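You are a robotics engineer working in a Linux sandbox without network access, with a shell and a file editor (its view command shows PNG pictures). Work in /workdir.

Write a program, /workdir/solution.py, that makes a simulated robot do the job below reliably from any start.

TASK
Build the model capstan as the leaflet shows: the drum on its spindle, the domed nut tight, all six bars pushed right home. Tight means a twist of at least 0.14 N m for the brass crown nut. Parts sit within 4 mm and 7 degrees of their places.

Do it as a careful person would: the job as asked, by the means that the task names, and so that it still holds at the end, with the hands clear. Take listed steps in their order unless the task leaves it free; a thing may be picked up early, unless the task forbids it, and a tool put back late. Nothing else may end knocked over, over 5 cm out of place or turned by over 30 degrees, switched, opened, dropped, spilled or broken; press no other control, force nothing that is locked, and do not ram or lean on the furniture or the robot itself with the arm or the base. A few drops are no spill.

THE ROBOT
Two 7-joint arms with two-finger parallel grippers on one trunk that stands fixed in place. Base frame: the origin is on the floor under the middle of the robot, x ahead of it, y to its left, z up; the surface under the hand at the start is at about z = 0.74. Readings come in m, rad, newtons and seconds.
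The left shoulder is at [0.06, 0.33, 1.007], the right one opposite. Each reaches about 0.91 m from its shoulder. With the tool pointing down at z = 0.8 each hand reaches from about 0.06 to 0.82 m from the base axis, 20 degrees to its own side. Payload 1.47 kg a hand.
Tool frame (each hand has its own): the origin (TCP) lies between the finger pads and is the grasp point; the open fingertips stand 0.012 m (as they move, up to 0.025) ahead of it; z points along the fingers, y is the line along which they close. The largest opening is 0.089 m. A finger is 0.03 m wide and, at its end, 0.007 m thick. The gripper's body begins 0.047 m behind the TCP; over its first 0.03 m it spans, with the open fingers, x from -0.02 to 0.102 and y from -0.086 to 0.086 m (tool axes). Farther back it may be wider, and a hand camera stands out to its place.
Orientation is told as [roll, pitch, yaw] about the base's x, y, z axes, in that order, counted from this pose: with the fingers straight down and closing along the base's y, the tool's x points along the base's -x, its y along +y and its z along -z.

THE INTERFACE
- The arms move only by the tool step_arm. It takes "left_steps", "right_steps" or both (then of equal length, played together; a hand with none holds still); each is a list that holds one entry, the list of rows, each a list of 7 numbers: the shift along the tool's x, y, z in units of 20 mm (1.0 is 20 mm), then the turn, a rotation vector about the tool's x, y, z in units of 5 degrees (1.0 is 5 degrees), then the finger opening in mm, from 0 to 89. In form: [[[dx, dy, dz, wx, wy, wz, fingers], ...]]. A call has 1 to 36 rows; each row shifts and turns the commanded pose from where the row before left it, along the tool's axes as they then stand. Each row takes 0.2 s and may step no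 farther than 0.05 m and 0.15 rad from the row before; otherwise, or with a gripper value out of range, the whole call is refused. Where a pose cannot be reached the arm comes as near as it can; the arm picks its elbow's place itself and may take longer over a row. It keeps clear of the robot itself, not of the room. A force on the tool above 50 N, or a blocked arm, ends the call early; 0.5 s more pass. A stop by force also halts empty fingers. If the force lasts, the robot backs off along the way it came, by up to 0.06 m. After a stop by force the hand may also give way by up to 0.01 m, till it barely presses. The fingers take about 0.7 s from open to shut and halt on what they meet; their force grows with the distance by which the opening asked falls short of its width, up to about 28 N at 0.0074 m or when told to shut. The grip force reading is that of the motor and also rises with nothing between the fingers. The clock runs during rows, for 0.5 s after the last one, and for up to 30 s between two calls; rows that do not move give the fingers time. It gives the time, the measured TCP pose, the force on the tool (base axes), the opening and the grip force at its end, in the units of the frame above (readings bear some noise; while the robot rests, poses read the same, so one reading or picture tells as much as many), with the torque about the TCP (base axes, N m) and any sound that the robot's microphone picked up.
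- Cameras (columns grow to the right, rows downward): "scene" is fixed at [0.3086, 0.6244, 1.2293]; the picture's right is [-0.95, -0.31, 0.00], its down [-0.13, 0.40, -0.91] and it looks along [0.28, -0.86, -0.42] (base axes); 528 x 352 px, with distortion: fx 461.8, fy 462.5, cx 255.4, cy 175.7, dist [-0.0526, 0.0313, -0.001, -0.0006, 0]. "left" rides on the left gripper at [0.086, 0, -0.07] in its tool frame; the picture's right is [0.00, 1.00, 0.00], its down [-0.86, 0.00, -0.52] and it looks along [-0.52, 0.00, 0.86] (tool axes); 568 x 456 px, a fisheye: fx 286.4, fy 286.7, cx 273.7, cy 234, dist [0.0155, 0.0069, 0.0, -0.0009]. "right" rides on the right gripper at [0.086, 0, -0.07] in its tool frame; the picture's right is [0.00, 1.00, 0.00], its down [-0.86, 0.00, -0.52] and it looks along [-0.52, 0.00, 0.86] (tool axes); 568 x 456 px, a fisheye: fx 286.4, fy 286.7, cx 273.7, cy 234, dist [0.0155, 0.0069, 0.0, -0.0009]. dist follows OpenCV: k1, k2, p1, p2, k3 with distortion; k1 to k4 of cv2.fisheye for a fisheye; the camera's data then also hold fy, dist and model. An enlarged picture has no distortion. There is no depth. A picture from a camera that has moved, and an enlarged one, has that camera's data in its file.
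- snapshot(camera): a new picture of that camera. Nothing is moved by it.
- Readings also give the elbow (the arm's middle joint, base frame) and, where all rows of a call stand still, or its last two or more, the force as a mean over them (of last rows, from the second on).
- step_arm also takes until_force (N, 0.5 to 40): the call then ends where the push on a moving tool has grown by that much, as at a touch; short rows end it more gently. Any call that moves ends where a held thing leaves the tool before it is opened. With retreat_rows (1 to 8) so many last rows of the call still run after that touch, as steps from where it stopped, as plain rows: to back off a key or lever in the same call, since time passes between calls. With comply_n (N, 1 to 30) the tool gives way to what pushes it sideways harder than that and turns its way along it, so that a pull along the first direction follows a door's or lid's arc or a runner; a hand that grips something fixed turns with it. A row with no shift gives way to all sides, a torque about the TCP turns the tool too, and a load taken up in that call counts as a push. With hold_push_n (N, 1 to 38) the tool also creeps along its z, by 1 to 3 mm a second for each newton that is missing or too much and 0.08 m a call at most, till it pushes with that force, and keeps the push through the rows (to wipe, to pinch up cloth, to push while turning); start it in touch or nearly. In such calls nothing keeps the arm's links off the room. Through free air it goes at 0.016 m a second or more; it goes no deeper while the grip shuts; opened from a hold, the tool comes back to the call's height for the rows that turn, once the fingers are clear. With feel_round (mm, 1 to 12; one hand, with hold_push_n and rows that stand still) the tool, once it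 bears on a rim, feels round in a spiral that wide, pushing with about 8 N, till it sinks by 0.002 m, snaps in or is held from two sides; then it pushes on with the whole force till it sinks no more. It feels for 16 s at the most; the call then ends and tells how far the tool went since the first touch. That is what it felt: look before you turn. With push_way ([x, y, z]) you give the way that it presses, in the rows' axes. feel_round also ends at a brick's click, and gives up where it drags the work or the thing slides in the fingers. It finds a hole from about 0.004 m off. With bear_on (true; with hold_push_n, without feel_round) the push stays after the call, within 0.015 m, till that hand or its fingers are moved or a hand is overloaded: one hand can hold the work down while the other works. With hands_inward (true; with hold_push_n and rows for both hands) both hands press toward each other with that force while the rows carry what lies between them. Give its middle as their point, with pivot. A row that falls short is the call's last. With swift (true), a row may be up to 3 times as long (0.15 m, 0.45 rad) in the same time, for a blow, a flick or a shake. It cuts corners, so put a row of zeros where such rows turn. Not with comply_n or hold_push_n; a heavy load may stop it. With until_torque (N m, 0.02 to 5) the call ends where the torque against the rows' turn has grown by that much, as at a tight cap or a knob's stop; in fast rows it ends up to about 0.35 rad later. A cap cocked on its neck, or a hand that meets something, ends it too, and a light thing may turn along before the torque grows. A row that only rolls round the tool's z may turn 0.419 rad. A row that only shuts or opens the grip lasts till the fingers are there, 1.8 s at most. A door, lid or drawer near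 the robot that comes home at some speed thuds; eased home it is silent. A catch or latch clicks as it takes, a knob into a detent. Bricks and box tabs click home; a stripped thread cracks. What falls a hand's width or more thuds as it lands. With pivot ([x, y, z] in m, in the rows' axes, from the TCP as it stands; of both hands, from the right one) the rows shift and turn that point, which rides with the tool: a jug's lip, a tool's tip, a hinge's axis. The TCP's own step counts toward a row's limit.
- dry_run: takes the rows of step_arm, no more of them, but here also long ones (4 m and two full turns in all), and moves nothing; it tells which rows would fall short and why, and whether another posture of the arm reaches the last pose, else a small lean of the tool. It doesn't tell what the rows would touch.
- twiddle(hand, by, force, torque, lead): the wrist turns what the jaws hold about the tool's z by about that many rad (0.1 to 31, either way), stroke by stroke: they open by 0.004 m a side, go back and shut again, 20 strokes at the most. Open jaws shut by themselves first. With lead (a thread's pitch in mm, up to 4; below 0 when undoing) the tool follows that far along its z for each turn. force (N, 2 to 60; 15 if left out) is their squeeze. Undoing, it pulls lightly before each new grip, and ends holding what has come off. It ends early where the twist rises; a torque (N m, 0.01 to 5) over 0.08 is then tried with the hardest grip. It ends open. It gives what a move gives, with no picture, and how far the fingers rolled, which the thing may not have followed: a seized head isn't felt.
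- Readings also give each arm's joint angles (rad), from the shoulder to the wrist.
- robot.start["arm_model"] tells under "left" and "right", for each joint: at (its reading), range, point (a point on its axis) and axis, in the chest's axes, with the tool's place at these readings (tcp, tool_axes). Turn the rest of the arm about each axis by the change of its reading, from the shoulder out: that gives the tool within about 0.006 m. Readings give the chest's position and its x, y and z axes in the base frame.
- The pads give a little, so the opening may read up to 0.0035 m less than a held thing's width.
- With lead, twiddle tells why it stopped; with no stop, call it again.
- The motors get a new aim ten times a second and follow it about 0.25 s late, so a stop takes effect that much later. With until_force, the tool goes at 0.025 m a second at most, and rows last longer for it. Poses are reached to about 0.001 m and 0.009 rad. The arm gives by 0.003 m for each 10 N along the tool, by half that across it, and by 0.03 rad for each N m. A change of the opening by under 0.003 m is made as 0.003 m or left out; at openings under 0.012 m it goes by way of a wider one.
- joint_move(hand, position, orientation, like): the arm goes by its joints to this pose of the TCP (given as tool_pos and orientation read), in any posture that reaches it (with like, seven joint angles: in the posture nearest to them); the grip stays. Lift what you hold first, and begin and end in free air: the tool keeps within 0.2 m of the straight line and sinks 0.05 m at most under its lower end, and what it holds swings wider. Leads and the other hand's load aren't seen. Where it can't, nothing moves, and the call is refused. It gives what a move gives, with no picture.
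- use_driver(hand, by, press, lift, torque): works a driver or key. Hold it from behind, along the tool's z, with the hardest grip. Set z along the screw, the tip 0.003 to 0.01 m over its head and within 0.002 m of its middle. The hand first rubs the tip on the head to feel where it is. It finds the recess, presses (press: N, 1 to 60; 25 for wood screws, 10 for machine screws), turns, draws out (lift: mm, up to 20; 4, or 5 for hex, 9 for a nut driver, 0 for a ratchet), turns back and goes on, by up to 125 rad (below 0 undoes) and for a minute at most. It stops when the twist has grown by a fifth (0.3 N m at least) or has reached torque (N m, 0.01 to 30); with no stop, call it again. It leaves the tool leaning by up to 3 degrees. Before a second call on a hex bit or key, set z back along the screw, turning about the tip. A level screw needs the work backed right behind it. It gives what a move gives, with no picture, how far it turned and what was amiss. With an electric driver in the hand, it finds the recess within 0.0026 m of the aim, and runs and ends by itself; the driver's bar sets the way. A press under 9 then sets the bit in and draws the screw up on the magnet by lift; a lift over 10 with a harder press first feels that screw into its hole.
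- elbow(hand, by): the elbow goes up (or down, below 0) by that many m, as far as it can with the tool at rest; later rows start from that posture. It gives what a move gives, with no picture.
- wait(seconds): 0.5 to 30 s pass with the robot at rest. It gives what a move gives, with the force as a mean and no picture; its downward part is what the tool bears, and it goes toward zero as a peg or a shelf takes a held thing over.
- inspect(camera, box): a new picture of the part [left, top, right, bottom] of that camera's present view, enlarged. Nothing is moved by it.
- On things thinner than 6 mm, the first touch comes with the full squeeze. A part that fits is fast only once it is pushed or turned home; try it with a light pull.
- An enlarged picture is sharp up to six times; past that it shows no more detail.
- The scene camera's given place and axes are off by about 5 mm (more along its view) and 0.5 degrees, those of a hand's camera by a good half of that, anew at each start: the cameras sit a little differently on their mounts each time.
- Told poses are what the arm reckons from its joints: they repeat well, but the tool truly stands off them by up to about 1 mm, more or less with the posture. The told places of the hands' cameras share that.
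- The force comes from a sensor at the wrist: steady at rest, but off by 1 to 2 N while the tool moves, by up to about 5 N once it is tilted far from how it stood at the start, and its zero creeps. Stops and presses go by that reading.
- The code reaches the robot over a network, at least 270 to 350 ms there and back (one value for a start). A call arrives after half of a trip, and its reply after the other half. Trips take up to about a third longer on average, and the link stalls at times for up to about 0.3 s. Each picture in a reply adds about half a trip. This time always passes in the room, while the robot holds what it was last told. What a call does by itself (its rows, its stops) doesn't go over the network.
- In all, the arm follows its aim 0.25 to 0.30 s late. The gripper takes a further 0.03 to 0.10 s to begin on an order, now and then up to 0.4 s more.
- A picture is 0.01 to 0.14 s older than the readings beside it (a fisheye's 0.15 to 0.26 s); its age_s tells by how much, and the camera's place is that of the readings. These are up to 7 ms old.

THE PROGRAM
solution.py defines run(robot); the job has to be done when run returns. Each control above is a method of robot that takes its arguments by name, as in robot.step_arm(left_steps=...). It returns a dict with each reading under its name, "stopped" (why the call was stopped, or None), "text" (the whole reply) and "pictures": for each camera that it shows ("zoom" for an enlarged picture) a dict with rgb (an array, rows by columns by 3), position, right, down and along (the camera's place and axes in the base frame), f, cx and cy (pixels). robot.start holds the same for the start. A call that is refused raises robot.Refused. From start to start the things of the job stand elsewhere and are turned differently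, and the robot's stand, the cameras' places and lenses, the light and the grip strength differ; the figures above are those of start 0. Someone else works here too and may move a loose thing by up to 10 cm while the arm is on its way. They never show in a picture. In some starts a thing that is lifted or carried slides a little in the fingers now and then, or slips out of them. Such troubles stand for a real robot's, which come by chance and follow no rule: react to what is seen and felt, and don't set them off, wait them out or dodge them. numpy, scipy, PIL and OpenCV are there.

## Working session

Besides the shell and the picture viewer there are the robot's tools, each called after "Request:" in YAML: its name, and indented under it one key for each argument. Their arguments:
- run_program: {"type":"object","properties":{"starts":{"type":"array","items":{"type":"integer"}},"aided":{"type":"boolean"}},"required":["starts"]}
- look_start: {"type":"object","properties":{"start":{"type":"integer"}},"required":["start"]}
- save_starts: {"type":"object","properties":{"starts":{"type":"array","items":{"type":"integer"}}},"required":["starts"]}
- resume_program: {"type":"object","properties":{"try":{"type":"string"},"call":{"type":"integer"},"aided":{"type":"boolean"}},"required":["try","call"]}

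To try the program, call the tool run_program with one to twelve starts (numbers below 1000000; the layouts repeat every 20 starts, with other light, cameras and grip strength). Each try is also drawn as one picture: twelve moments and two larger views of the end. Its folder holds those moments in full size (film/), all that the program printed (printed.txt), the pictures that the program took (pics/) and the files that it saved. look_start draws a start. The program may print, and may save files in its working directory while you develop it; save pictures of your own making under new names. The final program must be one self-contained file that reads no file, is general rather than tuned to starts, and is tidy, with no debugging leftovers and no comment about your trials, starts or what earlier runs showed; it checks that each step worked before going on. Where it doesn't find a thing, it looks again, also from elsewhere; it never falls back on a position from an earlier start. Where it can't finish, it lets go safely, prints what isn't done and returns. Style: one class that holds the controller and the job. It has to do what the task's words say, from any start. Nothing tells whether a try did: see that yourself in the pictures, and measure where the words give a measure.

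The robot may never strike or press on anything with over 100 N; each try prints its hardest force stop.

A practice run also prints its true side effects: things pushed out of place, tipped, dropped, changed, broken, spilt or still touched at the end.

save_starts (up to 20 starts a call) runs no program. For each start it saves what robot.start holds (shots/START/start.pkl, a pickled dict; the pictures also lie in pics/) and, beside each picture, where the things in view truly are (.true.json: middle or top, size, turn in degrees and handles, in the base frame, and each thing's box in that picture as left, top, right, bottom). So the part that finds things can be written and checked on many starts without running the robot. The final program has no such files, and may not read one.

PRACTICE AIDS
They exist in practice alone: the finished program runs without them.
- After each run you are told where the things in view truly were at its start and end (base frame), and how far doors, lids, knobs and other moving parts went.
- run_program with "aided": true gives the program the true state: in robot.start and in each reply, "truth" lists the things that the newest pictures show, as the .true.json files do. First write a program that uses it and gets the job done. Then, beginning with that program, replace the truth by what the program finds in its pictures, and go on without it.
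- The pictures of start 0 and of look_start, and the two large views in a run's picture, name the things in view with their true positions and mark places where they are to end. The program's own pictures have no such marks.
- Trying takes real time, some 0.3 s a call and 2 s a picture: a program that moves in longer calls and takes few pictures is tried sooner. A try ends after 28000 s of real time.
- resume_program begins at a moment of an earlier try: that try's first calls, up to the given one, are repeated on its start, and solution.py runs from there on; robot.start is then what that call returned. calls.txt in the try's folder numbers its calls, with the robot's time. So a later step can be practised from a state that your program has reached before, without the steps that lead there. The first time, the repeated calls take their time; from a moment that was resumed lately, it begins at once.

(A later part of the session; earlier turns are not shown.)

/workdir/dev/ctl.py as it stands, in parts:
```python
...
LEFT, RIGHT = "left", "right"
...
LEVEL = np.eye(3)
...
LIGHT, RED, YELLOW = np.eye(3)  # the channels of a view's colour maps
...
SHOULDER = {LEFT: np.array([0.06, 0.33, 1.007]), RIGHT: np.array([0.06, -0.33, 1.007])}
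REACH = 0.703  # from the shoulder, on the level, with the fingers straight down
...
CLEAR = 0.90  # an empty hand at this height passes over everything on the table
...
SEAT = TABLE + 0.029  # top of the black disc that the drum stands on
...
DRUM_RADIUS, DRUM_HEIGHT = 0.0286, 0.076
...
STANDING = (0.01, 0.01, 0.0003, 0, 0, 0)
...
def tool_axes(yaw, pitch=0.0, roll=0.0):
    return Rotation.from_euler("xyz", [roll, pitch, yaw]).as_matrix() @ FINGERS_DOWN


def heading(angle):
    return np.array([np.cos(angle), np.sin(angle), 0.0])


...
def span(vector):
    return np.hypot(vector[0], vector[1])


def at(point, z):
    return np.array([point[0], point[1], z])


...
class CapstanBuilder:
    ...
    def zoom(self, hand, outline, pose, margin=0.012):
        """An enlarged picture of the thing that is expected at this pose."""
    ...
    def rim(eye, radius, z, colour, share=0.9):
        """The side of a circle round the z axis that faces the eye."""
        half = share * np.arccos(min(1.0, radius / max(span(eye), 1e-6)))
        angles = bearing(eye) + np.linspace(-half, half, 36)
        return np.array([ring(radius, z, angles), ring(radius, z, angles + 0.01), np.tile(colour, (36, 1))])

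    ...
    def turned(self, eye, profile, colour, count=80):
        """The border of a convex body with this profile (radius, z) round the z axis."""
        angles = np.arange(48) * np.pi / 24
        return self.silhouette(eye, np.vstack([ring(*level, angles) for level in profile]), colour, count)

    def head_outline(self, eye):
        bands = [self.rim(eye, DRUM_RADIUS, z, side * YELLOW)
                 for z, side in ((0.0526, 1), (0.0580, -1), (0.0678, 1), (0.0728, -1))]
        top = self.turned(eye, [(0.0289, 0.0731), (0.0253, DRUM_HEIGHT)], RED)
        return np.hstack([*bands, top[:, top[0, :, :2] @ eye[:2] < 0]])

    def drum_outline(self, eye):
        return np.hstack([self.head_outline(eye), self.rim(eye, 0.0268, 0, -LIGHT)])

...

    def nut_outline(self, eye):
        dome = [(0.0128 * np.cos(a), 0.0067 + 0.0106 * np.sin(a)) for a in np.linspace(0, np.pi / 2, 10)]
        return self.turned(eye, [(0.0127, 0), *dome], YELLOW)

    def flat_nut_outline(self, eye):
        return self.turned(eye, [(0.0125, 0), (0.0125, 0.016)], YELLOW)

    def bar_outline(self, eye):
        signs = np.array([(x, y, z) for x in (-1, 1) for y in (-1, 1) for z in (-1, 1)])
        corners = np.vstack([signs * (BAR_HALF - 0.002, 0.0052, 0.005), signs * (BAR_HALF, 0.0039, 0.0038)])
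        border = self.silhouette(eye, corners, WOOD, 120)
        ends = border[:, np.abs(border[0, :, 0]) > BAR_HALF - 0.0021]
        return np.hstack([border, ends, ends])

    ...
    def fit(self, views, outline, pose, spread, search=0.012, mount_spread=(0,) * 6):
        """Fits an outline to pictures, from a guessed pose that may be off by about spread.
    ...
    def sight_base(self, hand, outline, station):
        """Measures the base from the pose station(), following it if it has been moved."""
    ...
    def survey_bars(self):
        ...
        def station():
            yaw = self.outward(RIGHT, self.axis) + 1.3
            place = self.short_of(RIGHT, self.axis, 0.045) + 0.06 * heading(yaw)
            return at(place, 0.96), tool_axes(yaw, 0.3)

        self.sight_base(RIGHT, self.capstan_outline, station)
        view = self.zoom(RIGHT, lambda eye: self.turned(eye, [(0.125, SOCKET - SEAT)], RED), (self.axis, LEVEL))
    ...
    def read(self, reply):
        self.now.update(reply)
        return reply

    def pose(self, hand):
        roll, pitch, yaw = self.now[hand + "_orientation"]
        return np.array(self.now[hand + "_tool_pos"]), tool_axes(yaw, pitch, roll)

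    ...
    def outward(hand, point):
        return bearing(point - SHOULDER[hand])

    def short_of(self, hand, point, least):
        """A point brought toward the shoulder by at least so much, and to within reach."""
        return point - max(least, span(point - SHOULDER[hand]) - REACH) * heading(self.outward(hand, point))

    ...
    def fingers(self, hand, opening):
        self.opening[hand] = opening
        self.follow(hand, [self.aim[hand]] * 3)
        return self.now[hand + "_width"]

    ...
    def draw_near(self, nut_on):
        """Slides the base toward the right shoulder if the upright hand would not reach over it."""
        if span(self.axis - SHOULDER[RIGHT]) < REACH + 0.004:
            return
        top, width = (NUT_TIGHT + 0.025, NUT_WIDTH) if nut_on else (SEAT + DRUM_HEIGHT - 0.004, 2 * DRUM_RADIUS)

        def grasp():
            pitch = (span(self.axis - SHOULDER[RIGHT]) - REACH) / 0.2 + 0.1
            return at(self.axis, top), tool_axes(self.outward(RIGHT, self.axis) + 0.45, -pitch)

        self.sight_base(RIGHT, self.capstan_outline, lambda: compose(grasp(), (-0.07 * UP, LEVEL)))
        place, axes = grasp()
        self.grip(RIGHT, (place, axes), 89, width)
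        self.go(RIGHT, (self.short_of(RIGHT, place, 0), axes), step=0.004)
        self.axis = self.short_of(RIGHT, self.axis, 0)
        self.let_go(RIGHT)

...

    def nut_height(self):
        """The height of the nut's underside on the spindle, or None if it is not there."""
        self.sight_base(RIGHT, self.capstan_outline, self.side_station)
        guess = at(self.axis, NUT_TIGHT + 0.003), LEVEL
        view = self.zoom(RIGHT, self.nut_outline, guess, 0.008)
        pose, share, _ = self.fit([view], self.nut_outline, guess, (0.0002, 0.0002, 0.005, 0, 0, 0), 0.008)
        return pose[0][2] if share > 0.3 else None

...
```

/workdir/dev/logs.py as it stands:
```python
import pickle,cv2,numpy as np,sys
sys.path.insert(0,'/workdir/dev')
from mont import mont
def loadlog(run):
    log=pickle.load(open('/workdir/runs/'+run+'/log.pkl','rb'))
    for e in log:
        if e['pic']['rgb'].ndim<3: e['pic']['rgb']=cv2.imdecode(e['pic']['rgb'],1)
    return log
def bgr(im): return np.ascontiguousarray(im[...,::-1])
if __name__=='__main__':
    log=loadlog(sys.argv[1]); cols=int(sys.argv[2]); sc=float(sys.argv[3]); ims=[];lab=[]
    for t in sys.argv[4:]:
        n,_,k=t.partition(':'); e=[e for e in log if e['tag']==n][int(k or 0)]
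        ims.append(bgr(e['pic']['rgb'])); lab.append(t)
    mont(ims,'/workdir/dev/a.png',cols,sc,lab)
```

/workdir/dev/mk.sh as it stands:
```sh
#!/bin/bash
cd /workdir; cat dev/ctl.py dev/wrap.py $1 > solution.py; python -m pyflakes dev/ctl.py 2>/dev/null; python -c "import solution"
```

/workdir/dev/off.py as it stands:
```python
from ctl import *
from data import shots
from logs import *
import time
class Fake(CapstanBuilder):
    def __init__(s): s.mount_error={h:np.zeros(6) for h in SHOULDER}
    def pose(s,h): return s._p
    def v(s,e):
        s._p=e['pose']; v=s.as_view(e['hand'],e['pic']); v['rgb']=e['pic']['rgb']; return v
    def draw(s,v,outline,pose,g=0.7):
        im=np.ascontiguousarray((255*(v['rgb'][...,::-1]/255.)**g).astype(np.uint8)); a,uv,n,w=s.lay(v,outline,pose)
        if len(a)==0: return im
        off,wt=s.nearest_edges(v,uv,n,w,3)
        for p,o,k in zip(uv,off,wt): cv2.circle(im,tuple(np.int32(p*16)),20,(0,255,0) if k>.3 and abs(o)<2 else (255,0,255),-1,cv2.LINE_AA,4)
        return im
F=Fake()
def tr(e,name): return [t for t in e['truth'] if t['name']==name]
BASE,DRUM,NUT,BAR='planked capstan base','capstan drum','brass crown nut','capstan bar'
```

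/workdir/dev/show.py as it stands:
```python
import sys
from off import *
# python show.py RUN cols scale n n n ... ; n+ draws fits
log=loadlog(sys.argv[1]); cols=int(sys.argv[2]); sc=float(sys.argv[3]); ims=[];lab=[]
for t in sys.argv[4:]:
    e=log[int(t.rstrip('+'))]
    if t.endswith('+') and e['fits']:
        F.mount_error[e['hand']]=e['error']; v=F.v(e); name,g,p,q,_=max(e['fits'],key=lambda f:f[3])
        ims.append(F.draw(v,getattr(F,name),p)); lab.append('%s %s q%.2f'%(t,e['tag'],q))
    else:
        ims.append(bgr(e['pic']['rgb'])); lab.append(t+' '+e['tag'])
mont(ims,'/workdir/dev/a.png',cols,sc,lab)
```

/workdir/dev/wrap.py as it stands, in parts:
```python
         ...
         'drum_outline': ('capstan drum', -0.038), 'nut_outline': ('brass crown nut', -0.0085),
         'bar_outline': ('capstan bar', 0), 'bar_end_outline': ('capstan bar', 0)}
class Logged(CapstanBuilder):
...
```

View /workdir/dev/a.png

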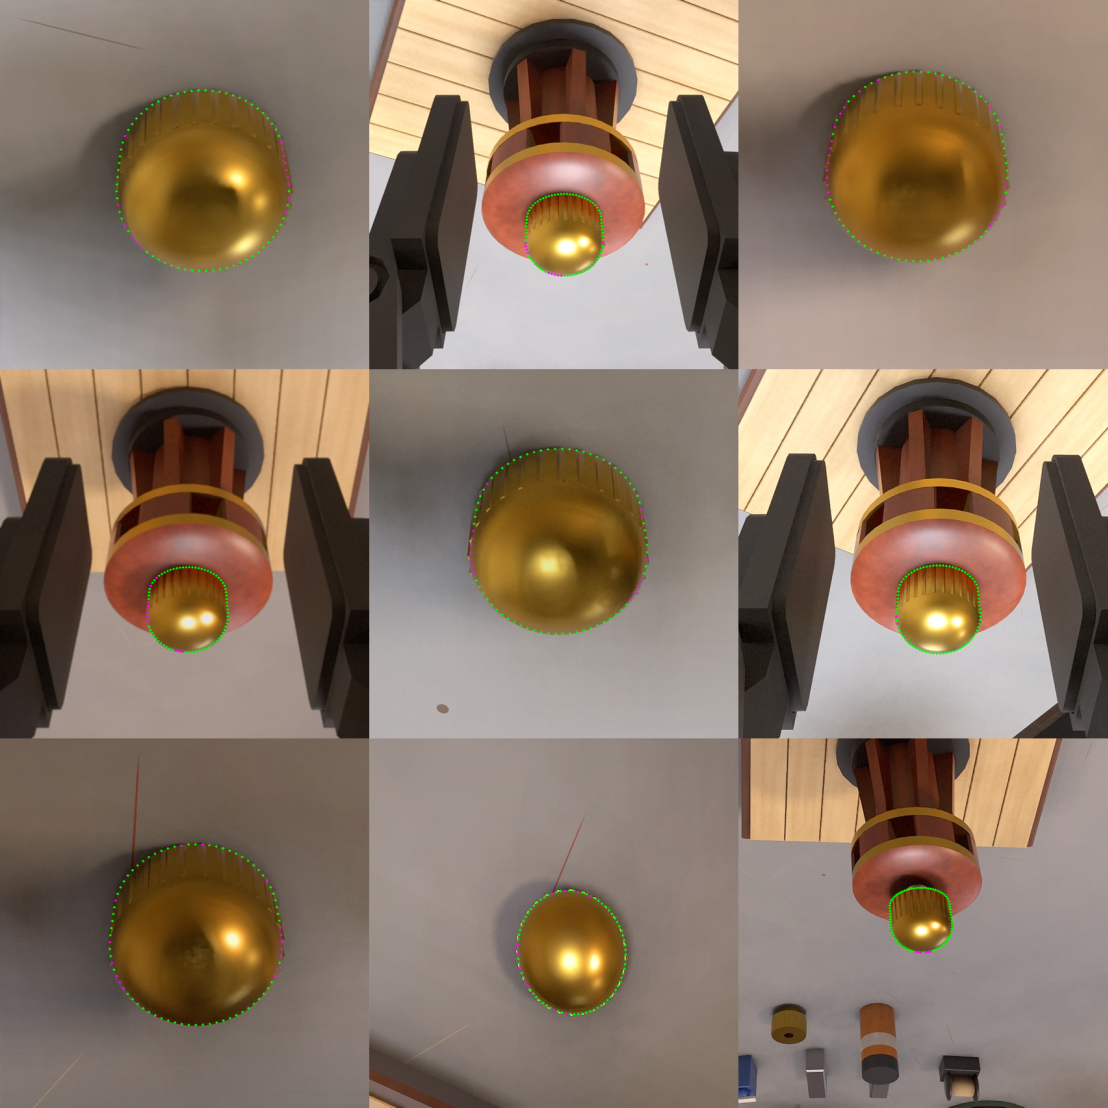

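```bash
cd /workdir/dev; python - <<'E'
s=open('ctl.py').read()
old=s[s.index("    def nut_outline"):s.index("    def bar_outline")]
new='''    def nut_outline(self, eye):
        dome = [(0.0131 * np.cos(a), 0.0084 + 0.0096 * np.sin(a)) for a in np.linspace(0, np.pi / 2, 10)]
        border = self.turned(eye, [(0.013, 0), *dome], YELLOW)
        border[2, border[0, :, 2] > 0.004] -= 0.5 * LIGHT
        return border

'''
s=s.replace(old,new)
s=s.replace('''    def nut_height(self):
        """The height of the nut's underside on the spindle, or None if it is not there."""
        self.sight_base(RIGHT, self.capstan_outline, self.side_station)
''','''    def top_station(self):
        """A pose from which the drum's top shows between the open fingers."""
        return at(self.short_of(RIGHT, self.axis, 0), CLEAR + 0.01), tool_axes(self.outward(RIGHT, self.axis) + 1.2)

    def nut_height(self):
        """The height of the nut's underside on the spindle, or None if it is not there."""
        self.sight_base(RIGHT, self.capstan_outline, self.top_station)
''')
s=s.replace('''            self.sight_base(RIGHT, self.capstan_outline, self.side_station)
            self.draw_near(False)''','''            self.sight_base(RIGHT, self.capstan_outline, self.top_station)
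            self.draw_near(False)''')
s=s.replace("return pose[0][2] if share > 0.3 else None","return pose[0][2] if share > 0.45 else None")
open('ctl.py','w').write(s)
E
./mk.sh
```

```text
(no output)
```

Request:
run_program:
  starts: [0,2]
  aided: true

```text
start 0: the program ran to its end; ended at 685 s after 359 calls; force stops 0; side effects: none; picture: runs/016_start0/film.png
truly, at the start (base frame, m): planked capstan base middle [0.51, -0.052, 0.798], turned -93.0 degrees; capstan drum middle [0.552, 0.104, 0.778], turned -97.0 degrees; capstan bar middle [0.554, -0.316, 0.757], turned -77.0 degrees; capstan bar middle [0.595, -0.308, 0.757], turned -82.0 degrees; capstan bar middle [0.636, -0.3, 0.757], turned -78.0 degrees; capstan bar middle [0.677, -0.292, 0.757], turned -76.0 degrees; capstan bar middle [0.719, -0.284, 0.757], turned -81.0 degrees; capstan bar middle [0.76, -0.276, 0.757], turned -79.0 degrees; brass crown nut middle [0.504, -0.181, 0.748], turned 45.0 degrees; orange funnel middle [0.508, 0.26, 0.761], turned -90.0 degrees; brass thumb nut middle [0.573, 0.26, 0.748], turned 90.0 degrees; safety goggles middle [0.15, -0.7, 0.987], turned -180.0 degrees; brass thumb nut middle [0.635, 0.26, 0.748], turned 90.0 degrees; towing winch middle [0.441, 0.335, 0.753], turned -96.0 degrees; ballast bar middle [0.503, 0.335, 0.748], turned -93.0 degrees; ballast bar middle [0.553, 0.335, 0.748], turned -87.0 degrees
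truly, at the end (base frame, m): planked capstan base middle [0.509, -0.05, 0.798], turned -93.0 degrees; capstan drum middle [0.509, -0.049, 0.807], turned -133.0 degrees; capstan bar middle [0.554, -0.316, 0.757], turned -77.0 degrees; capstan bar middle [0.595, -0.308, 0.757], turned -82.0 degrees; capstan bar middle [0.636, -0.3, 0.757], turned -78.0 degrees; capstan bar middle [0.677, -0.292, 0.757], turned -76.0 degrees; capstan bar middle [0.719, -0.284, 0.757], turned -81.0 degrees; capstan bar middle [0.76, -0.276, 0.757], turned -79.0 degrees; brass crown nut middle [0.509, -0.05, 0.855], turned -29.0 degrees; towing winch middle [0.441, 0.335, 0.753], turned -96.0 degrees; bar rest middle [0.657, -0.296, 0.746], turned -79.0 degrees; ballast bar middle [0.503, 0.335, 0.748], turned -93.0 degrees; orange funnel middle [0.508, 0.26, 0.761], turned -90.0 degrees; green tugboat deck middle [0.411, 0.562, 0.754], turned -90.0 degrees; ballast bar middle [0.553, 0.335, 0.748], turned -87.0 degrees; brass thumb nut middle [0.573, 0.26, 0.748], turned 90.0 degrees
nut tight: the crown nut is not in sight
nut tight: the part is no longer where it was seen
nut tight: the part is no longer where it was seen
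nut tight: the part is no longer where it was seen
nut tight: the right hand did not get where it was sent
nut tight: the crown nut is not in sight
nut tight: the part is no longer where it was seen
nut tight: the part is no longer where it was seen
nut tight: the crown nut is not in sight
nut tight: the crown nut is not in sight
nut tight: the right hand did not get where it was sent
not done: nut tight, six bars home

start 2: the program ran to its end; ended at 1772 s after 869 calls; force stops 0; side effects: none; picture: runs/016_start2/film.png
truly, at the start (base frame, m): planked capstan base middle [0.64, -0.025, 0.798], turned -141.0 degrees; capstan drum middle [0.672, 0.155, 0.778], turned -60.0 degrees; capstan bar middle [0.52, -0.299, 0.757], turned -73.0 degrees; capstan bar middle [0.561, -0.288, 0.757], turned -78.0 degrees; capstan bar middle [0.601, -0.277, 0.757], turned -74.0 degrees; capstan bar middle [0.642, -0.265, 0.757], turned -72.0 degrees; capstan bar middle [0.682, -0.254, 0.757], turned -77.0 degrees; capstan bar middle [0.723, -0.243, 0.757], turned -75.0 degrees; brass crown nut middle [0.474, 0.059, 0.748], turned 148.0 degrees; bar rest middle [0.621, -0.271, 0.746], turned -75.0 degrees; orange funnel middle [0.558, 0.31, 0.761], turned -90.0 degrees; brass thumb nut middle [0.623, 0.31, 0.748], turned 90.0 degrees; safety goggles middle [0.2, -0.65, 0.987], turned 180.0 degrees; towing winch middle [0.491, 0.385, 0.753], turned -96.0 degrees; ballast bar middle [0.553, 0.385, 0.748], turned -93.0 degrees; brass thumb nut middle [0.685, 0.31, 0.748], turned 90.0 degrees
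truly, at the end (base frame, m): planked capstan base middle [0.641, -0.026, 0.798], turned -141.0 degrees; capstan drum middle [0.641, -0.025, 0.807], turned -134.0 degrees; capstan bar middle [0.596, -0.074, 0.83], turned -132.0 degrees; capstan bar middle [0.561, -0.288, 0.757], turned -78.0 degrees; capstan bar middle [0.601, -0.277, 0.757], turned -74.0 degrees; capstan bar middle [0.642, -0.265, 0.757], turned -72.0 degrees; capstan bar middle [0.682, -0.254, 0.757], turned -77.0 degrees; capstan bar middle [0.723, -0.243, 0.757], turned -75.0 degrees; brass crown nut middle [0.641, -0.026, 0.854], turned 133.0 degrees; bar rest middle [0.621, -0.271, 0.746], turned -75.0 degrees; towing winch middle [0.491, 0.385, 0.753], turned -96.0 degrees; orange funnel middle [0.558, 0.31, 0.761], turned -90.0 degrees; ballast bar middle [0.553, 0.385, 0.748], turned -93.0 degrees; ballast bar middle [0.603, 0.385, 0.748], turned -87.0 degrees; brass thumb nut middle [0.623, 0.31, 0.748], turned 90.0 degrees; blue rudder servo middle [0.658, 0.385, 0.754], turned -80.0 degrees
six bars home: the base cannot be made out
six bars home: the base cannot be made out
six bars home: the base cannot be made out
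six bars home: the base cannot be made out
six bars home: the base cannot be made out
six bars home: the base cannot be made out
six bars home: the base cannot be made out
six bars home: the base cannot be made out
six bars home: the base cannot be made out
six bars home: the base cannot be made out
six bars home: the base cannot be made out
six bars home: the base cannot be made out
six bars home: the base cannot be made out
six bars home: the base cannot be made out
six bars home: the base cannot be made out
six bars home: the base cannot be made out
six bars home: the base cannot be made out
six bars home: the base cannot be made out
six bars home: the base cannot be made out
six bars home: the base cannot be made out
six bars home: the base cannot be made out
not done: six bars home
```

```bash
cd /workdir; grep -v "find_nut nut q0.[0-4]" runs/016_start0/events.txt | sed -n 14,44p | cut -c1-190; echo; grep -v "find_nut nut q0.[0-4]" runs/016_start2/events.txt | sed -n 14,62p | cut -c1-190
```

```text
  71.5 #15 drum_is_seated capstan q0.80 [ 0.5101 -0.0504  0.7682] err [-0.5  0.7  1.2] tilt 0/0.0 
  83.9 #16 sight_base capstan q0.82 [ 0.5084 -0.0512  0.7687] err [0.1 0.6 0.3] tilt 0/0.0 
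  95.5 #19 calibrate capstan q0.84 [ 0.5099 -0.0505  0.769 ] err [-0.9 -0.6  0. ] tilt 0/0.0 [-0.5 -1.7 -1.3  0.3  1.6  0. ]
 100.0 #20 sight_base capstan q0.83 [ 0.5101 -0.0505  0.7691] err [-0.3 -1.2 -0.1] tilt 0/0.0 
 100.0 #21 nut_height nut q0.10 [ 0.5101 -0.0504  0.8501] err [-127.8  -29.7 -110. ] tilt 0/0.0 
 100.0 #23 find_nut nut q0.81 [ 0.5033 -0.1817  0.7349] err [0.6 0.8 4.6] tilt 0/0.0 
 100.0 shine 1.69
 106.2 #24 pick nut q0.77 [ 0.5041 -0.1806  0.7401] err [-0.4 -0.1 -0.6] tilt 0/0.0 
 121.0 #25 sight_base capstan q0.73 [ 0.51   -0.0504  0.7691] err [-0.5 -1.1 -0.1] tilt 0/0.0 
 121.0 #26 sight_held nut q0.79 [ 0.5104 -0.051   0.8775] err [ 1.1 -0.2 -1. ] tilt 0/0.2 
 121.0 held [ 1.6 -0.4 26.3] slid [ 0.7 -0.4 -1.7] [ 0.  0. -0.]
 129.3 > touch stopped in row 6 (right hand): the force on the tool changed by as much as was asked; the commanded pose now l [0.51, -0.0489, 0.8823] [-0.5, -0.7, -0.1]
 135.7 > lower_on_spindle the right tool went since the first touch: [-0.0009, -0.0008, -0.0033] / stopped in row 5 (right hand): it sank and bears again, or is held from two sides; the comm
 137.0 > touch stopped in row 2 (right hand): the force on the tool changed by as much as was asked; the commanded pose now l [0.509, -0.0492, 0.8792] [-0.6, -0.6, -0.3]
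 142.8 #27 sight_base capstan q0.80 [ 0.5098 -0.0502  0.7692] err [-0.6 -0.9 -0.2] tilt 0/0.0 
 142.8 #28 nut_height nut q0.64 [ 0.5095 -0.0504  0.8522] err [-0.5 -0.6 -0.7] tilt 0/0.0 
 215.9 > mount_nut fingers rolled: 16.406 / strokes: 6 [0.5084, -0.0494, 0.8752] [-0.5, -0.1, 0.1]
 222.5 #29 sight_base capstan q0.85 [ 0.5089 -0.0493  0.7692] err [-0.7 -0.  -0.2] tilt 0/0.0 
 222.5 #30 nut_height nut q0.52 [ 0.5086 -0.0493  0.8491] err [-0.7  0.2  0.4] tilt 0/0.0 
 295.2 > mount_nut fingers rolled: 16.581 / strokes: 6 [0.5087, -0.0493, 0.8725] [-0.5, 0.0, 0.2]
 302.2 #31 sight_base capstan q0.85 [ 0.5093 -0.0491  0.7692] err [-0.8 -0.4 -0.2] tilt 0/0.0 
 302.2 #32 nut_height nut q0.25 [ 0.509  -0.0492  0.851 ] err [-0.8 -0.2 -4.5] tilt 0/0.0 
 302.2 #35 find_nut nut q0.64 [0.5739 0.2669 0.7396] err [-299.3 -122.1  107.5] tilt 0/0.0 
 302.2 shine 0.08
 316.3 #44 find_nut nut q0.53 [0.6372 0.2642 0.7404] err [-314.9 -128.1  104.3] tilt 0/0.0 
 316.3 shine 0.14
 336.8 PROBLEM the crown nut is not in sight ['mount_nut', 'place_nut', 'find']
 344.7 #57 sight_base capstan q0.84 [ 0.5094 -0.0492  0.7692] err [-0.7 -0.5 -0.2] tilt 0/0.0 
 344.7 #58 nut_height nut q0.25 [ 0.5093 -0.0492  0.8514] err [-0.7 -0.4 -4.9] tilt 0/0.0 
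 344.7 #61 find_nut nut q0.70 [0.5737 0.2667 0.7398] err [-298.6 -123.3  107.3] tilt 0/0.0 
 344.7 shine 0.07

  68.2 #15 drum_is_seated capstan q0.77 [ 0.6403 -0.0253  0.7687] err [-1.  -0.3  0.9] tilt 0/0.0 
  82.5 #16 sight_base capstan q0.75 [ 0.6395 -0.0252  0.769 ] err [ 0.2 -0.5 -0. ] tilt 0/0.0 
  94.6 #19 calibrate capstan q0.83 [ 0.6397 -0.025   0.769 ] err [-0.3 -0.6  0. ] tilt 0/0.0 [-0.5 -0.4 -0.6 -0.7  3.9  0. ]
  99.3 #20 sight_base capstan q0.80 [ 0.6397 -0.0252  0.7691] err [ 0.3 -0.7 -0.1] tilt 0/0.0 
  99.3 #21 nut_height nut q0.07 [ 0.6397 -0.0252  0.8503] err [ 104.2 -153.8 -111. ] tilt 0/0.0 
  99.3 #23 find_nut nut q0.91 [0.4724 0.0603 0.7389] err [-1.5  1.4  0.6] tilt 0/0.0 
  99.3 shine 0.95
 106.4 #24 pick nut q0.83 [0.4729 0.0593 0.7401] err [-0.6  0.9 -0.6] tilt 0/0.0 
 123.2 #25 sight_base capstan q0.70 [ 0.6397 -0.0252  0.769 ] err [ 0.3 -0.7  0. ] tilt 0/0.0 
 123.2 #26 sight_held nut q0.75 [ 0.6398 -0.0256  0.8773] err [ 0.6  0.3 -0.8] tilt 1/0.3 
 123.2 held [ 1.   0.1 27.1] slid [ 0.8  0.1 -0.5] [ 0.  0. -0.]
 132.7 > touch stopped in row 7 (right hand): the force on the tool changed by as much as was asked; the commanded pose now l [0.6396, -0.0243, 0.8797] [0.2, -0.4, 0.4]
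 138.7 #27 sight_base capstan q0.78 [ 0.6396 -0.0249  0.769 ] err [-0.1  0.4 -0. ] tilt 0/0.0 
 138.7 #28 nut_height nut q0.65 [ 0.6394 -0.025   0.8524] err [-0.   0.6 -0.9] tilt 0/0.0 
 209.2 > mount_nut fingers rolled: 16.406 / strokes: 6 [0.6399, -0.0248, 0.8765] [-0.1, -0.3, -0.2]
 216.1 #29 sight_base capstan q0.81 [ 0.64   -0.0251  0.7689] err [0.1 0.  0.1] tilt 0/0.0 
 216.1 #30 nut_height nut q0.70 [ 0.6398 -0.0252  0.8494] err [0.1 0.2 0.1] tilt 0/0.0 
 287.9 > mount_nut fingers rolled: 16.581 / strokes: 6 [0.6402, -0.0254, 0.8732] [0.0, -0.2, -0.2]
 295.1 #31 sight_base capstan q0.82 [ 0.6404 -0.0254  0.769 ] err [0.3 0.6 0. ] tilt 0/0.0 
 295.1 #32 nut_height nut q0.67 [ 0.6404 -0.0254  0.8466] err [ 0.3  0.7 -0.1] tilt 0/0.0 
 342.0 > mount_nut fingers rolled: 4.625 / strokes: 4 / stopped: the twist at the wrist rose to the torque asked for [0.6411, -0.0249, 0.8713] [-0.3, 0.0, -0.2]
 351.3 #33 sight_base capstan q0.82 [ 0.6406 -0.0257  0.769 ] err [-0.4  0.3  0. ] tilt 0/0.0 
 351.3 #34 nut_height nut q0.63 [ 0.6405 -0.0256  0.846 ] err [-0.4  0.4 -0.5] tilt 0/0.0 
 355.7 #35 sight_base capstan q0.55 [ 0.6407 -0.0253  0.7688] err [-0.8  0.2 -0. ] tilt 0/0.0 
 355.7 BARS [] planks 40
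 368.5 #39 pick bar q0.94 [ 0.5207 -0.2992  0.7571] err [ 0.4 -0.6 -0.1] tilt 0/0.0 
 385.7 #40 sight_base capstan q0.84 [ 0.6409 -0.0252  0.7689] err [-0.8 -0.1  0.1] tilt 0/0.0 
 385.7 socket q0.88 err 1.2
 390.0 #41 sight_held bar q0.76 [ 0.674  -0.1409  0.8302] err [-1.1 -0.4  1.8] tilt 0/2.1 
 390.0 held [-1.1  0.1 16.3] slid [-1.1  0.1  1.5] [ 0.  -2.3 -0.1]
 400.9 > touch stopped in row 16 (right hand): the force on the tool changed by as much as was asked; the commanded pose now  [0.6595, -0.0881, 0.8486] [0.5, -0.7, -0.2]
 410.8 > touch stopped in row 4 (right hand): the force on the tool changed by as much as was asked; the commanded pose now l [0.5962, -0.0736, 0.8489] [-0.7, -0.6, -0.2]
 410.8 pushed 1.2
 419.2 #42 sight_base capstan q0.42 [ 0.6409 -0.0251  0.769 ] err [-0.9 -0.1 -0.2] tilt 0/0.0 
 419.2 #44 find_base capstan q0.41 [ 0.641  -0.0251  0.7686] err [-1.  -0.2  0.1] tilt 0/0.0 
 419.2 #44 find_base disc q0.43 [ 0.6409 -0.0252  0.7694] err [-0.6 -0.1 -0.6] tilt 0/0.0 
 425.9 #46 find_base capstan q0.78 [ 0.6414 -0.0249  0.7691] err [-1.1 -0.4 -0.1] tilt 0/0.0 
 432.3 #47 sight_base capstan q0.42 [ 0.6409 -0.0253  0.769 ] err [-0.7  0.  -0.2] tilt 0/0.0 
 432.3 #49 find_base capstan q0.41 [ 0.6409 -0.0252  0.7687] err [-0.8 -0.1  0.1] tilt 0/0.0 
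 432.3 #49 find_base disc q0.45 [ 0.6408 -0.0253  0.7693] err [-0.6  0.  -0.5] tilt 0/0.0 
 438.7 #51 find_base capstan q0.77 [ 0.6411 -0.0249  0.7693] err [-1.1 -0.1 -0.3] tilt 0/0.0 
 445.1 #52 sight_base capstan q0.41 [ 0.641  -0.0252  0.769 ] err [-0.7 -0.1 -0.2] tilt 0/0.0 
 445.1 #54 find_base capstan q0.41 [ 0.641  -0.0252  0.7688] err [-0.8 -0.2 -0. ] tilt 0/0.0 
 445.1 #54 find_base disc q0.46 [ 0.6409 -0.0254  0.7695] err [-0.4 -0.  -0.7] tilt 0/0.0 
 451.7 #56 find_base capstan q0.78 [ 0.6415 -0.025   0.7693] err [-1.  -0.5 -0.3] tilt 0/0.0 
 458.0 #57 sight_base capstan q0.42 [ 0.641  -0.0252  0.7689] err [-0.8 -0.1 -0.2] tilt 0/0.0 
 458.0 #59 find_base capstan q0.40 [ 0.641  -0.0252  0.7688] err [-0.8 -0.2  0. ] tilt 0/0.0 
 458.0 #59 find_base disc q0.45 [ 0.6409 -0.0254  0.7692] err [-0.6 -0.  -0.3] tilt 0/0.0 
 464.7 #61 find_base capstan q0.78 [ 0.6412 -0.0248  0.7695] err [-1.2 -0.2 -0.5] tilt 0/0.0 
```

```bash
cd /workdir/dev; python show.py 016_start0 3 0.6 28+ 30+ 32+; cp a.png b.png; python show.py 016_start2 3 0.6 35+ 36 42+ 34+ 41+ 43; python -c "
import cv2,numpy as np
a=cv2.imread('a.png');b=cv2.imread('b.png');w=min(a.shape[1],b.shape[1]);cv2.imwrite('a.png',np.vstack([b[:,:w],a[:,:w]]))"
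```

```text
(no output)
```

View /workdir/dev/a.png

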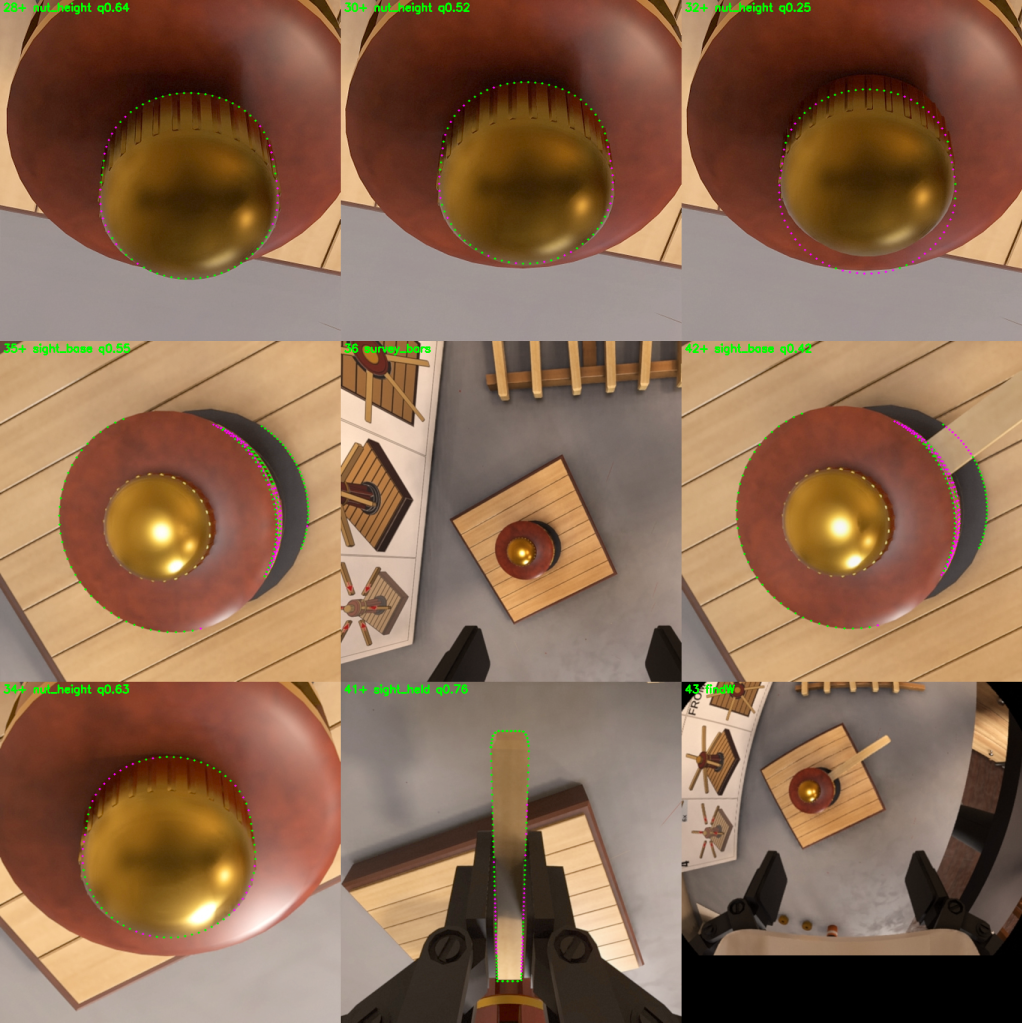

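```bash
cd /workdir/dev; python - <<'E'
s=open('ctl.py').read()
old=s[s.index("    def head_outline"):s.index("    def drum_outline")]
new='''    def top_outline(self, eye):
        """The red top of the drum, which is all that shows from straight above."""
        return self.turned(eye, [(0.0289, 0.0731), (0.0253, DRUM_HEIGHT)], RED)

    def head_outline(self, eye):
        bands = [self.rim(eye, DRUM_RADIUS, z, side * YELLOW)
                 for z, side in ((0.0526, 1), (0.0580, -1), (0.0678, 1), (0.0728, -1))]
        top = self.top_outline(eye)
        return np.hstack([*bands, top[:, top[0, :, :2] @ eye[:2] < 0]])

'''
s=s.replace(old,new)
s=s.replace('''    def bar_outline''','''    def dome_outline(self, eye):
        """The nut on the spindle, where its knurl mirrors the drum and only the dome stands out."""
        border = self.nut_outline(eye)
        border[2] = YELLOW - RED
        return border[:, border[0, :, 2] > 0.004]

    def bar_outline''',1)
s=s.replace('''        view = self.zoom(RIGHT, self.nut_outline, guess, 0.008)
        pose, share, _ = self.fit([view], self.nut_outline, guess, (0.0002''','''        view = self.zoom(RIGHT, self.nut_outline, guess, 0.008)
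        pose, share, _ = self.fit([view], self.dome_outline, guess, (0.0002''')
s=s.replace('''            yaw = self.outward(RIGHT, self.axis) + 1.3
            place = self.short_of(RIGHT, self.axis, 0.045) + 0.06 * heading(yaw)
            return at(place, 0.96), tool_axes(yaw, 0.3)

        self.sight_base(RIGHT, self.capstan_outline, station)''','''            yaw = self.outward(RIGHT, self.axis) + 1.65
            place = self.short_of(RIGHT, self.axis, 0.025) + 0.06 * heading(yaw)
            return at(place, 0.96), tool_axes(yaw, 0.3)

        self.sight_base(RIGHT, self.top_outline, station)''')
s=s.replace('''    def short_of(self, hand, point, least):
        """A point brought toward the shoulder by at least so much, and to within reach."""
        return point - max(least, span(point - SHOULDER[hand]) - REACH) * heading(self.outward(hand, point))''','''    def short_of(self, hand, point, spare=0.0):
        """A point brought toward the shoulder till it is within reach, with so much to spare."""
        return point - max(0, span(point - SHOULDER[hand]) + spare - REACH) * heading(self.outward(hand, point))''')
s=s.replace("self.short_of(RIGHT, self.axis, 0)","self.short_of(RIGHT, self.axis)").replace("self.short_of(RIGHT, place, 0)","self.short_of(RIGHT, place)")
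open('ctl.py','w').write(s)
w=open('wrap.py').read()
w=w.replace("'bar_outline':","'dome_outline': ('brass crown nut', -0.008), 'top_outline': ('capstan drum', SEAT), 'bar_outline':").replace("-0.0085","-0.008")
open('wrap.py','w').write(w)
E
cat > n3.py <<'E'
from off import *
for r in ('016_start0','016_start2'):
    log=loadlog(r)
    for i,e in enumerate(log[:60]):
        F.mount_error[e['hand']]=e['error']
        if e['tag']=='nut_height':
            v=F.v(e); g=e['fits'][0][1]; p,q,_=F.fit([v],F.dome_outline,g,(.0002,.0002,.005,0,0,0),.008); print(r,i,'dome %.2f'%q,p[0][2].round(4),[t['foot_top_z'] for t in tr(e,NUT)])
        if e['tag']=='sight_base' and e['pose'][0][2]>0.95:
            v=F.v(e); g=e['fits'][0][1]; p,q,_=F.fit([v],F.top_outline,g,STANDING); print(r,i,'top %.2f'%q,p[0].round(4),e['fits'][0][2][0].round(4))
for r in ('011_start16','011_start19','011_start5'):
    F.mount_error['right']={'011_start16':np.array([3.5,-2,-4.7,.7,-2.1,1.9]),'011_start19':np.array([-2.1,1,-.5,-5.6,1.7,-1.2]),'011_start5':np.array([.1,.2,-4,-1.3,4.3,-2.1])}[r]/1000
    e=[e for e in loadlog(r) if e['tag']=='nutdone'][0]; v=F.v(e)
    p,q,_=F.fit([v],F.capstan_outline,(at(tr(e,DRUM)[0]['centre'],SEAT),LEVEL),STANDING)
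    p,q,_=F.fit([v],F.dome_outline,(at(p[0],.849),LEVEL),(.0002,.0002,.005,0,0,0),.008); print(r,'dome %.2f'%q,p[0][2].round(4))
E
python n3.py; ./mk.sh
```

```text
016_start0 21 dome 0.03 0.8479 [[0.74, 0.757]]
016_start0 28 dome 0.65 0.8521 [[0.852, 0.869]]
016_start0 30 dome 0.75 0.8495 [[0.849, 0.866]]
016_start0 32 dome 0.69 0.847 [[0.846, 0.863]]
016_start0 58 dome 0.75 0.8471 [[0.846, 0.863]]
016_start2 21 dome 0.00 0.849 [[0.74, 0.757]]
016_start2 28 dome 0.60 0.8524 [[0.852, 0.869]]
016_start2 30 dome 0.77 0.8494 [[0.849, 0.866]]
016_start2 32 dome 0.74 0.8468 [[0.846, 0.863]]
016_start2 34 dome 0.70 0.8462 [[0.846, 0.863]]
016_start2 35 top 0.92 [ 0.6406 -0.0254  0.7689] [ 0.6407 -0.0253  0.7688]
016_start2 42 top 0.92 [ 0.6409 -0.0251  0.769 ] [ 0.6409 -0.0251  0.769 ]
016_start2 47 top 0.91 [ 0.6409 -0.0253  0.7689] [ 0.6409 -0.0253  0.769 ]
016_start2 52 top 0.89 [ 0.641  -0.0252  0.7689] [ 0.641  -0.0252  0.769 ]
016_start2 57 top 0.91 [ 0.641  -0.0252  0.7689] [ 0.641  -0.0252  0.7689]
011_start16 dome 0.58 0.8448
011_start19 dome 0.72 0.8452
011_start5 dome 0.83 0.8454
```

```bash
cd /workdir/dev; sed -i 's/return pose\[0\]\[2\] if share > 0.45 else None/return pose[0][2] if share > 0.3 else None/' ctl.py; ./mk.sh
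```

```text
(no output)
```

Request:
run_program:
  starts: [0,2,9]
  aided: true

```text
start 0: the program ran to its end; ended at 980 s after 369 calls; force stops 0; side effects: none; picture: runs/017_start0/film.png
truly, at the start (base frame, m): planked capstan base middle [0.51, -0.052, 0.798], turned -93.0 degrees; capstan drum middle [0.552, 0.104, 0.778], turned -97.0 degrees; capstan bar middle [0.554, -0.316, 0.757], turned -77.0 degrees; capstan bar middle [0.595, -0.308, 0.757], turned -82.0 degrees; capstan bar middle [0.636, -0.3, 0.757], turned -78.0 degrees; capstan bar middle [0.677, -0.292, 0.757], turned -76.0 degrees; capstan bar middle [0.719, -0.284, 0.757], turned -81.0 degrees; capstan bar middle [0.76, -0.276, 0.757], turned -79.0 degrees; brass crown nut middle [0.504, -0.181, 0.748], turned 45.0 degrees; orange funnel middle [0.508, 0.26, 0.761], turned -90.0 degrees; brass thumb nut middle [0.573, 0.26, 0.748], turned 90.0 degrees; safety goggles middle [0.15, -0.7, 0.987], turned -180.0 degrees; brass thumb nut middle [0.635, 0.26, 0.748], turned 90.0 degrees; towing winch middle [0.441, 0.335, 0.753], turned -96.0 degrees; ballast bar middle [0.503, 0.335, 0.748], turned -93.0 degrees; ballast bar middle [0.553, 0.335, 0.748], turned -87.0 degrees
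truly, at the end (base frame, m): planked capstan base middle [0.509, -0.051, 0.798], turned -93.0 degrees; capstan drum middle [0.509, -0.051, 0.807], turned -72.0 degrees; capstan bar middle [0.555, -0.002, 0.83], turned 46.0 degrees; capstan bar middle [0.574, -0.067, 0.83], turned -14.0 degrees; capstan bar middle [0.466, -0.102, 0.83], turned -130.0 degrees; capstan bar middle [0.49, 0.012, 0.83], turned 106.0 degrees; capstan bar middle [0.444, -0.038, 0.83], turned 168.0 degrees; capstan bar middle [0.76, -0.276, 0.757], turned -79.0 degrees; brass crown nut middle [0.509, -0.051, 0.854], turned 58.0 degrees; towing winch middle [0.441, 0.335, 0.753], turned -96.0 degrees; bar rest middle [0.657, -0.296, 0.746], turned -79.0 degrees; orange funnel middle [0.508, 0.26, 0.761], turned -90.0 degrees; green tugboat deck middle [0.411, 0.562, 0.754], turned -90.0 degrees; ballast bar middle [0.553, 0.335, 0.748], turned -87.0 degrees; brass thumb nut middle [0.573, 0.26, 0.748], turned 90.0 degrees; blue rudder servo middle [0.608, 0.335, 0.754], turned -80.0 degrees
six bars home: the right hand did not get where it was sent
six bars home: the right hand did not get where it was sent
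six bars home: the right hand did not get where it was sent
six bars home: the right hand did not get where it was sent
six bars home: the right hand did not get where it was sent
six bars home: the right hand did not get where it was sent
six bars home: the right hand did not get where it was sent
six bars home: the right hand did not get where it was sent
six bars home: the right hand did not get where it was sent
six bars home: the right hand did not get where it was sent
six bars home: the right hand did not get where it was sent
six bars home: the right hand did not get where it was sent
six bars home: the right hand did not get where it was sent
six bars home: the right hand did not get where it was sent
six bars home: the right hand did not get where it was sent
six bars home: the right hand did not get where it was sent
not done: six bars home

start 2: the program ran to its end; ended at 2651 s after 1180 calls; force stops 0; side effects: none; picture: runs/017_start2/film.png
truly, at the start (base frame, m): planked capstan base middle [0.64, -0.025, 0.798], turned -141.0 degrees; capstan drum middle [0.672, 0.155, 0.778], turned -60.0 degrees; capstan bar middle [0.52, -0.299, 0.757], turned -73.0 degrees; capstan bar middle [0.561, -0.288, 0.757], turned -78.0 degrees; capstan bar middle [0.601, -0.277, 0.757], turned -74.0 degrees; capstan bar middle [0.642, -0.265, 0.757], turned -72.0 degrees; capstan bar middle [0.682, -0.254, 0.757], turned -77.0 degrees; capstan bar middle [0.723, -0.243, 0.757], turned -75.0 degrees; brass crown nut middle [0.474, 0.059, 0.748], turned 148.0 degrees; bar rest middle [0.621, -0.271, 0.746], turned -75.0 degrees; orange funnel middle [0.558, 0.31, 0.761], turned -90.0 degrees; brass thumb nut middle [0.623, 0.31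, 0.748], turned 90.0 degrees; safety goggles middle [0.2, -0.65, 0.987], turned 180.0 degrees; towing winch middle [0.491, 0.385, 0.753], turned -96.0 degrees; ballast bar middle [0.553, 0.385, 0.748], turned -93.0 degrees; brass thumb nut middle [0.685, 0.31, 0.748], turned 90.0 degrees
truly, at the end (base frame, m): planked capstan base middle [0.591, 0.007, 0.798], turned -158.0 degrees; capstan drum middle [0.591, 0.007, 0.807], turned 105.0 degrees; capstan bar middle [0.573, 0.071, 0.83], turned 106.0 degrees; capstan bar middle [0.527, 0.026, 0.83], turned 163.0 degrees; capstan bar middle [0.628, -0.251, 0.757], turned -78.0 degrees; capstan bar middle [0.657, -0.248, 0.757], turned -71.0 degrees; capstan bar middle [0.676, -0.238, 0.757], turned -67.0 degrees; capstan bar middle [0.706, -0.22, 0.757], turned -70.0 degrees; brass crown nut middle [0.591, 0.007, 0.854], turned 117.0 degrees; bar rest middle [0.665, -0.232, 0.746], turned -68.0 degrees; towing winch middle [0.491, 0.385, 0.753], turned -96.0 degrees; orange funnel middle [0.558, 0.31, 0.761], turned -90.0 degrees; ballast bar middle [0.553, 0.385, 0.748], turned -93.0 degrees; ballast bar middle [0.603, 0.385, 0.748], turned -87.0 degrees; brass thumb nut middle [0.623, 0.31, 0.748], turned 90.0 degrees; blue rudder servo middle [0.658, 0.385, 0.754], turned -80.0 degrees
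six bars home: the bar does not go into the socket
six bars home: the bar does not go into the socket
six bars home: the bar does not go into the socket
six bars home: no free socket faces the hand
six bars home: the bar does not go into the socket
six bars home: the bar does not go into the socket
six bars home: the bar does not go into the socket
six bars home: the right hand did not get where it was sent
six bars home: the bar does not go into the socket
six bars home: it is not clear how the part sits in the fingers
six bars home: the bar does not go into the socket
six bars home: the bar does not go into the socket
six bars home: the fingers met something on their way in
six bars home: it is not clear how the part sits in the fingers
six bars home: the fingers met something on their way in
six bars home: the fingers met something on their way in
six bars home: it is not clear how the part sits in the fingers
six bars home: the bar does not go into the socket
six bars home: the bar does not go into the socket
six bars home: the bar does not go into the socket
not done: six bars home

start 9: the program ran to its end; ended at 99 s after 50 calls; force stops 0; side effects: none; picture: runs/017_start9/film.png
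truly, at the start (base frame, m): planked capstan base middle [0.709, -0.016, 0.798], turned -12.0 degrees; capstan drum middle [0.723, 0.191, 0.778], turned -93.0 degrees; capstan bar middle [0.548, -0.258, 0.757], turned -81.0 degrees; capstan bar middle [0.589, -0.253, 0.757], turned -86.0 degrees; capstan bar middle [0.631, -0.248, 0.757], turned -82.0 degrees; capstan bar middle [0.673, -0.243, 0.757], turned -80.0 degrees; capstan bar middle [0.714, -0.238, 0.757], turned -85.0 degrees; capstan bar middle [0.756, -0.233, 0.757], turned -83.0 degrees; brass crown nut middle [0.564, -0.054, 0.748], turned 58.0 degrees; safety goggles middle [0.25, -0.65, 0.987], turned -180.0 degrees; bar rest middle [0.652, -0.246, 0.746], turned -83.0 degrees
truly, at the end (base frame, m): planked capstan base middle [0.709, -0.016, 0.798], turned -12.0 degrees; capstan drum middle [0.709, -0.016, 0.807], turned -110.0 degrees; capstan bar middle [0.548, -0.258, 0.757], turned -81.0 degrees; capstan bar middle [0.589, -0.253, 0.757], turned -86.0 degrees; capstan bar middle [0.631, -0.248, 0.757], turned -82.0 degrees; capstan bar middle [0.673, -0.243, 0.757], turned -80.0 degrees; capstan bar middle [0.714, -0.238, 0.757], turned -85.0 degrees; capstan bar middle [0.756, -0.233, 0.757], turned -83.0 degrees; brass crown nut middle [0.564, -0.054, 0.748], turned 58.0 degrees; bar rest middle [0.652, -0.246, 0.746], turned -83.0 degrees; towing winch middle [0.541, 0.385, 0.753], turned -96.0 degrees; orange funnel middle [0.608, 0.31, 0.761], turned -90.0 degrees; ballast bar middle [0.603, 0.385, 0.748], turned -93.0 degrees; green tugboat deck middle [0.511, 0.612, 0.754], turned -90.0 degrees; ballast bar middle [0.653, 0.385, 0.748], turned -87.0 degrees; brass thumb nut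 middle [0.673, 0.31, 0.748], turned 90.0 degrees
nut tight: the right hand did not get where it was sent
nut tight: the right hand did not get where it was sent
nut tight: the right hand did not get where it was sent
nut tight: the right hand did not get where it was sent
nut tight: the right hand did not get where it was sent
nut tight: the right hand did not get where it was sent
nut tight: the right hand did not get where it was sent
nut tight: the right hand did not get where it was sent
nut tight: the right hand did not get where it was sent
nut tight: the right hand did not get where it was sent
nut tight: the right hand did not get where it was sent
nut tight: the right hand did not get where it was sent
nut tight: the right hand did not get where it was sent
nut tight: the right hand did not get where it was sent
not done: nut tight, six bars home
```

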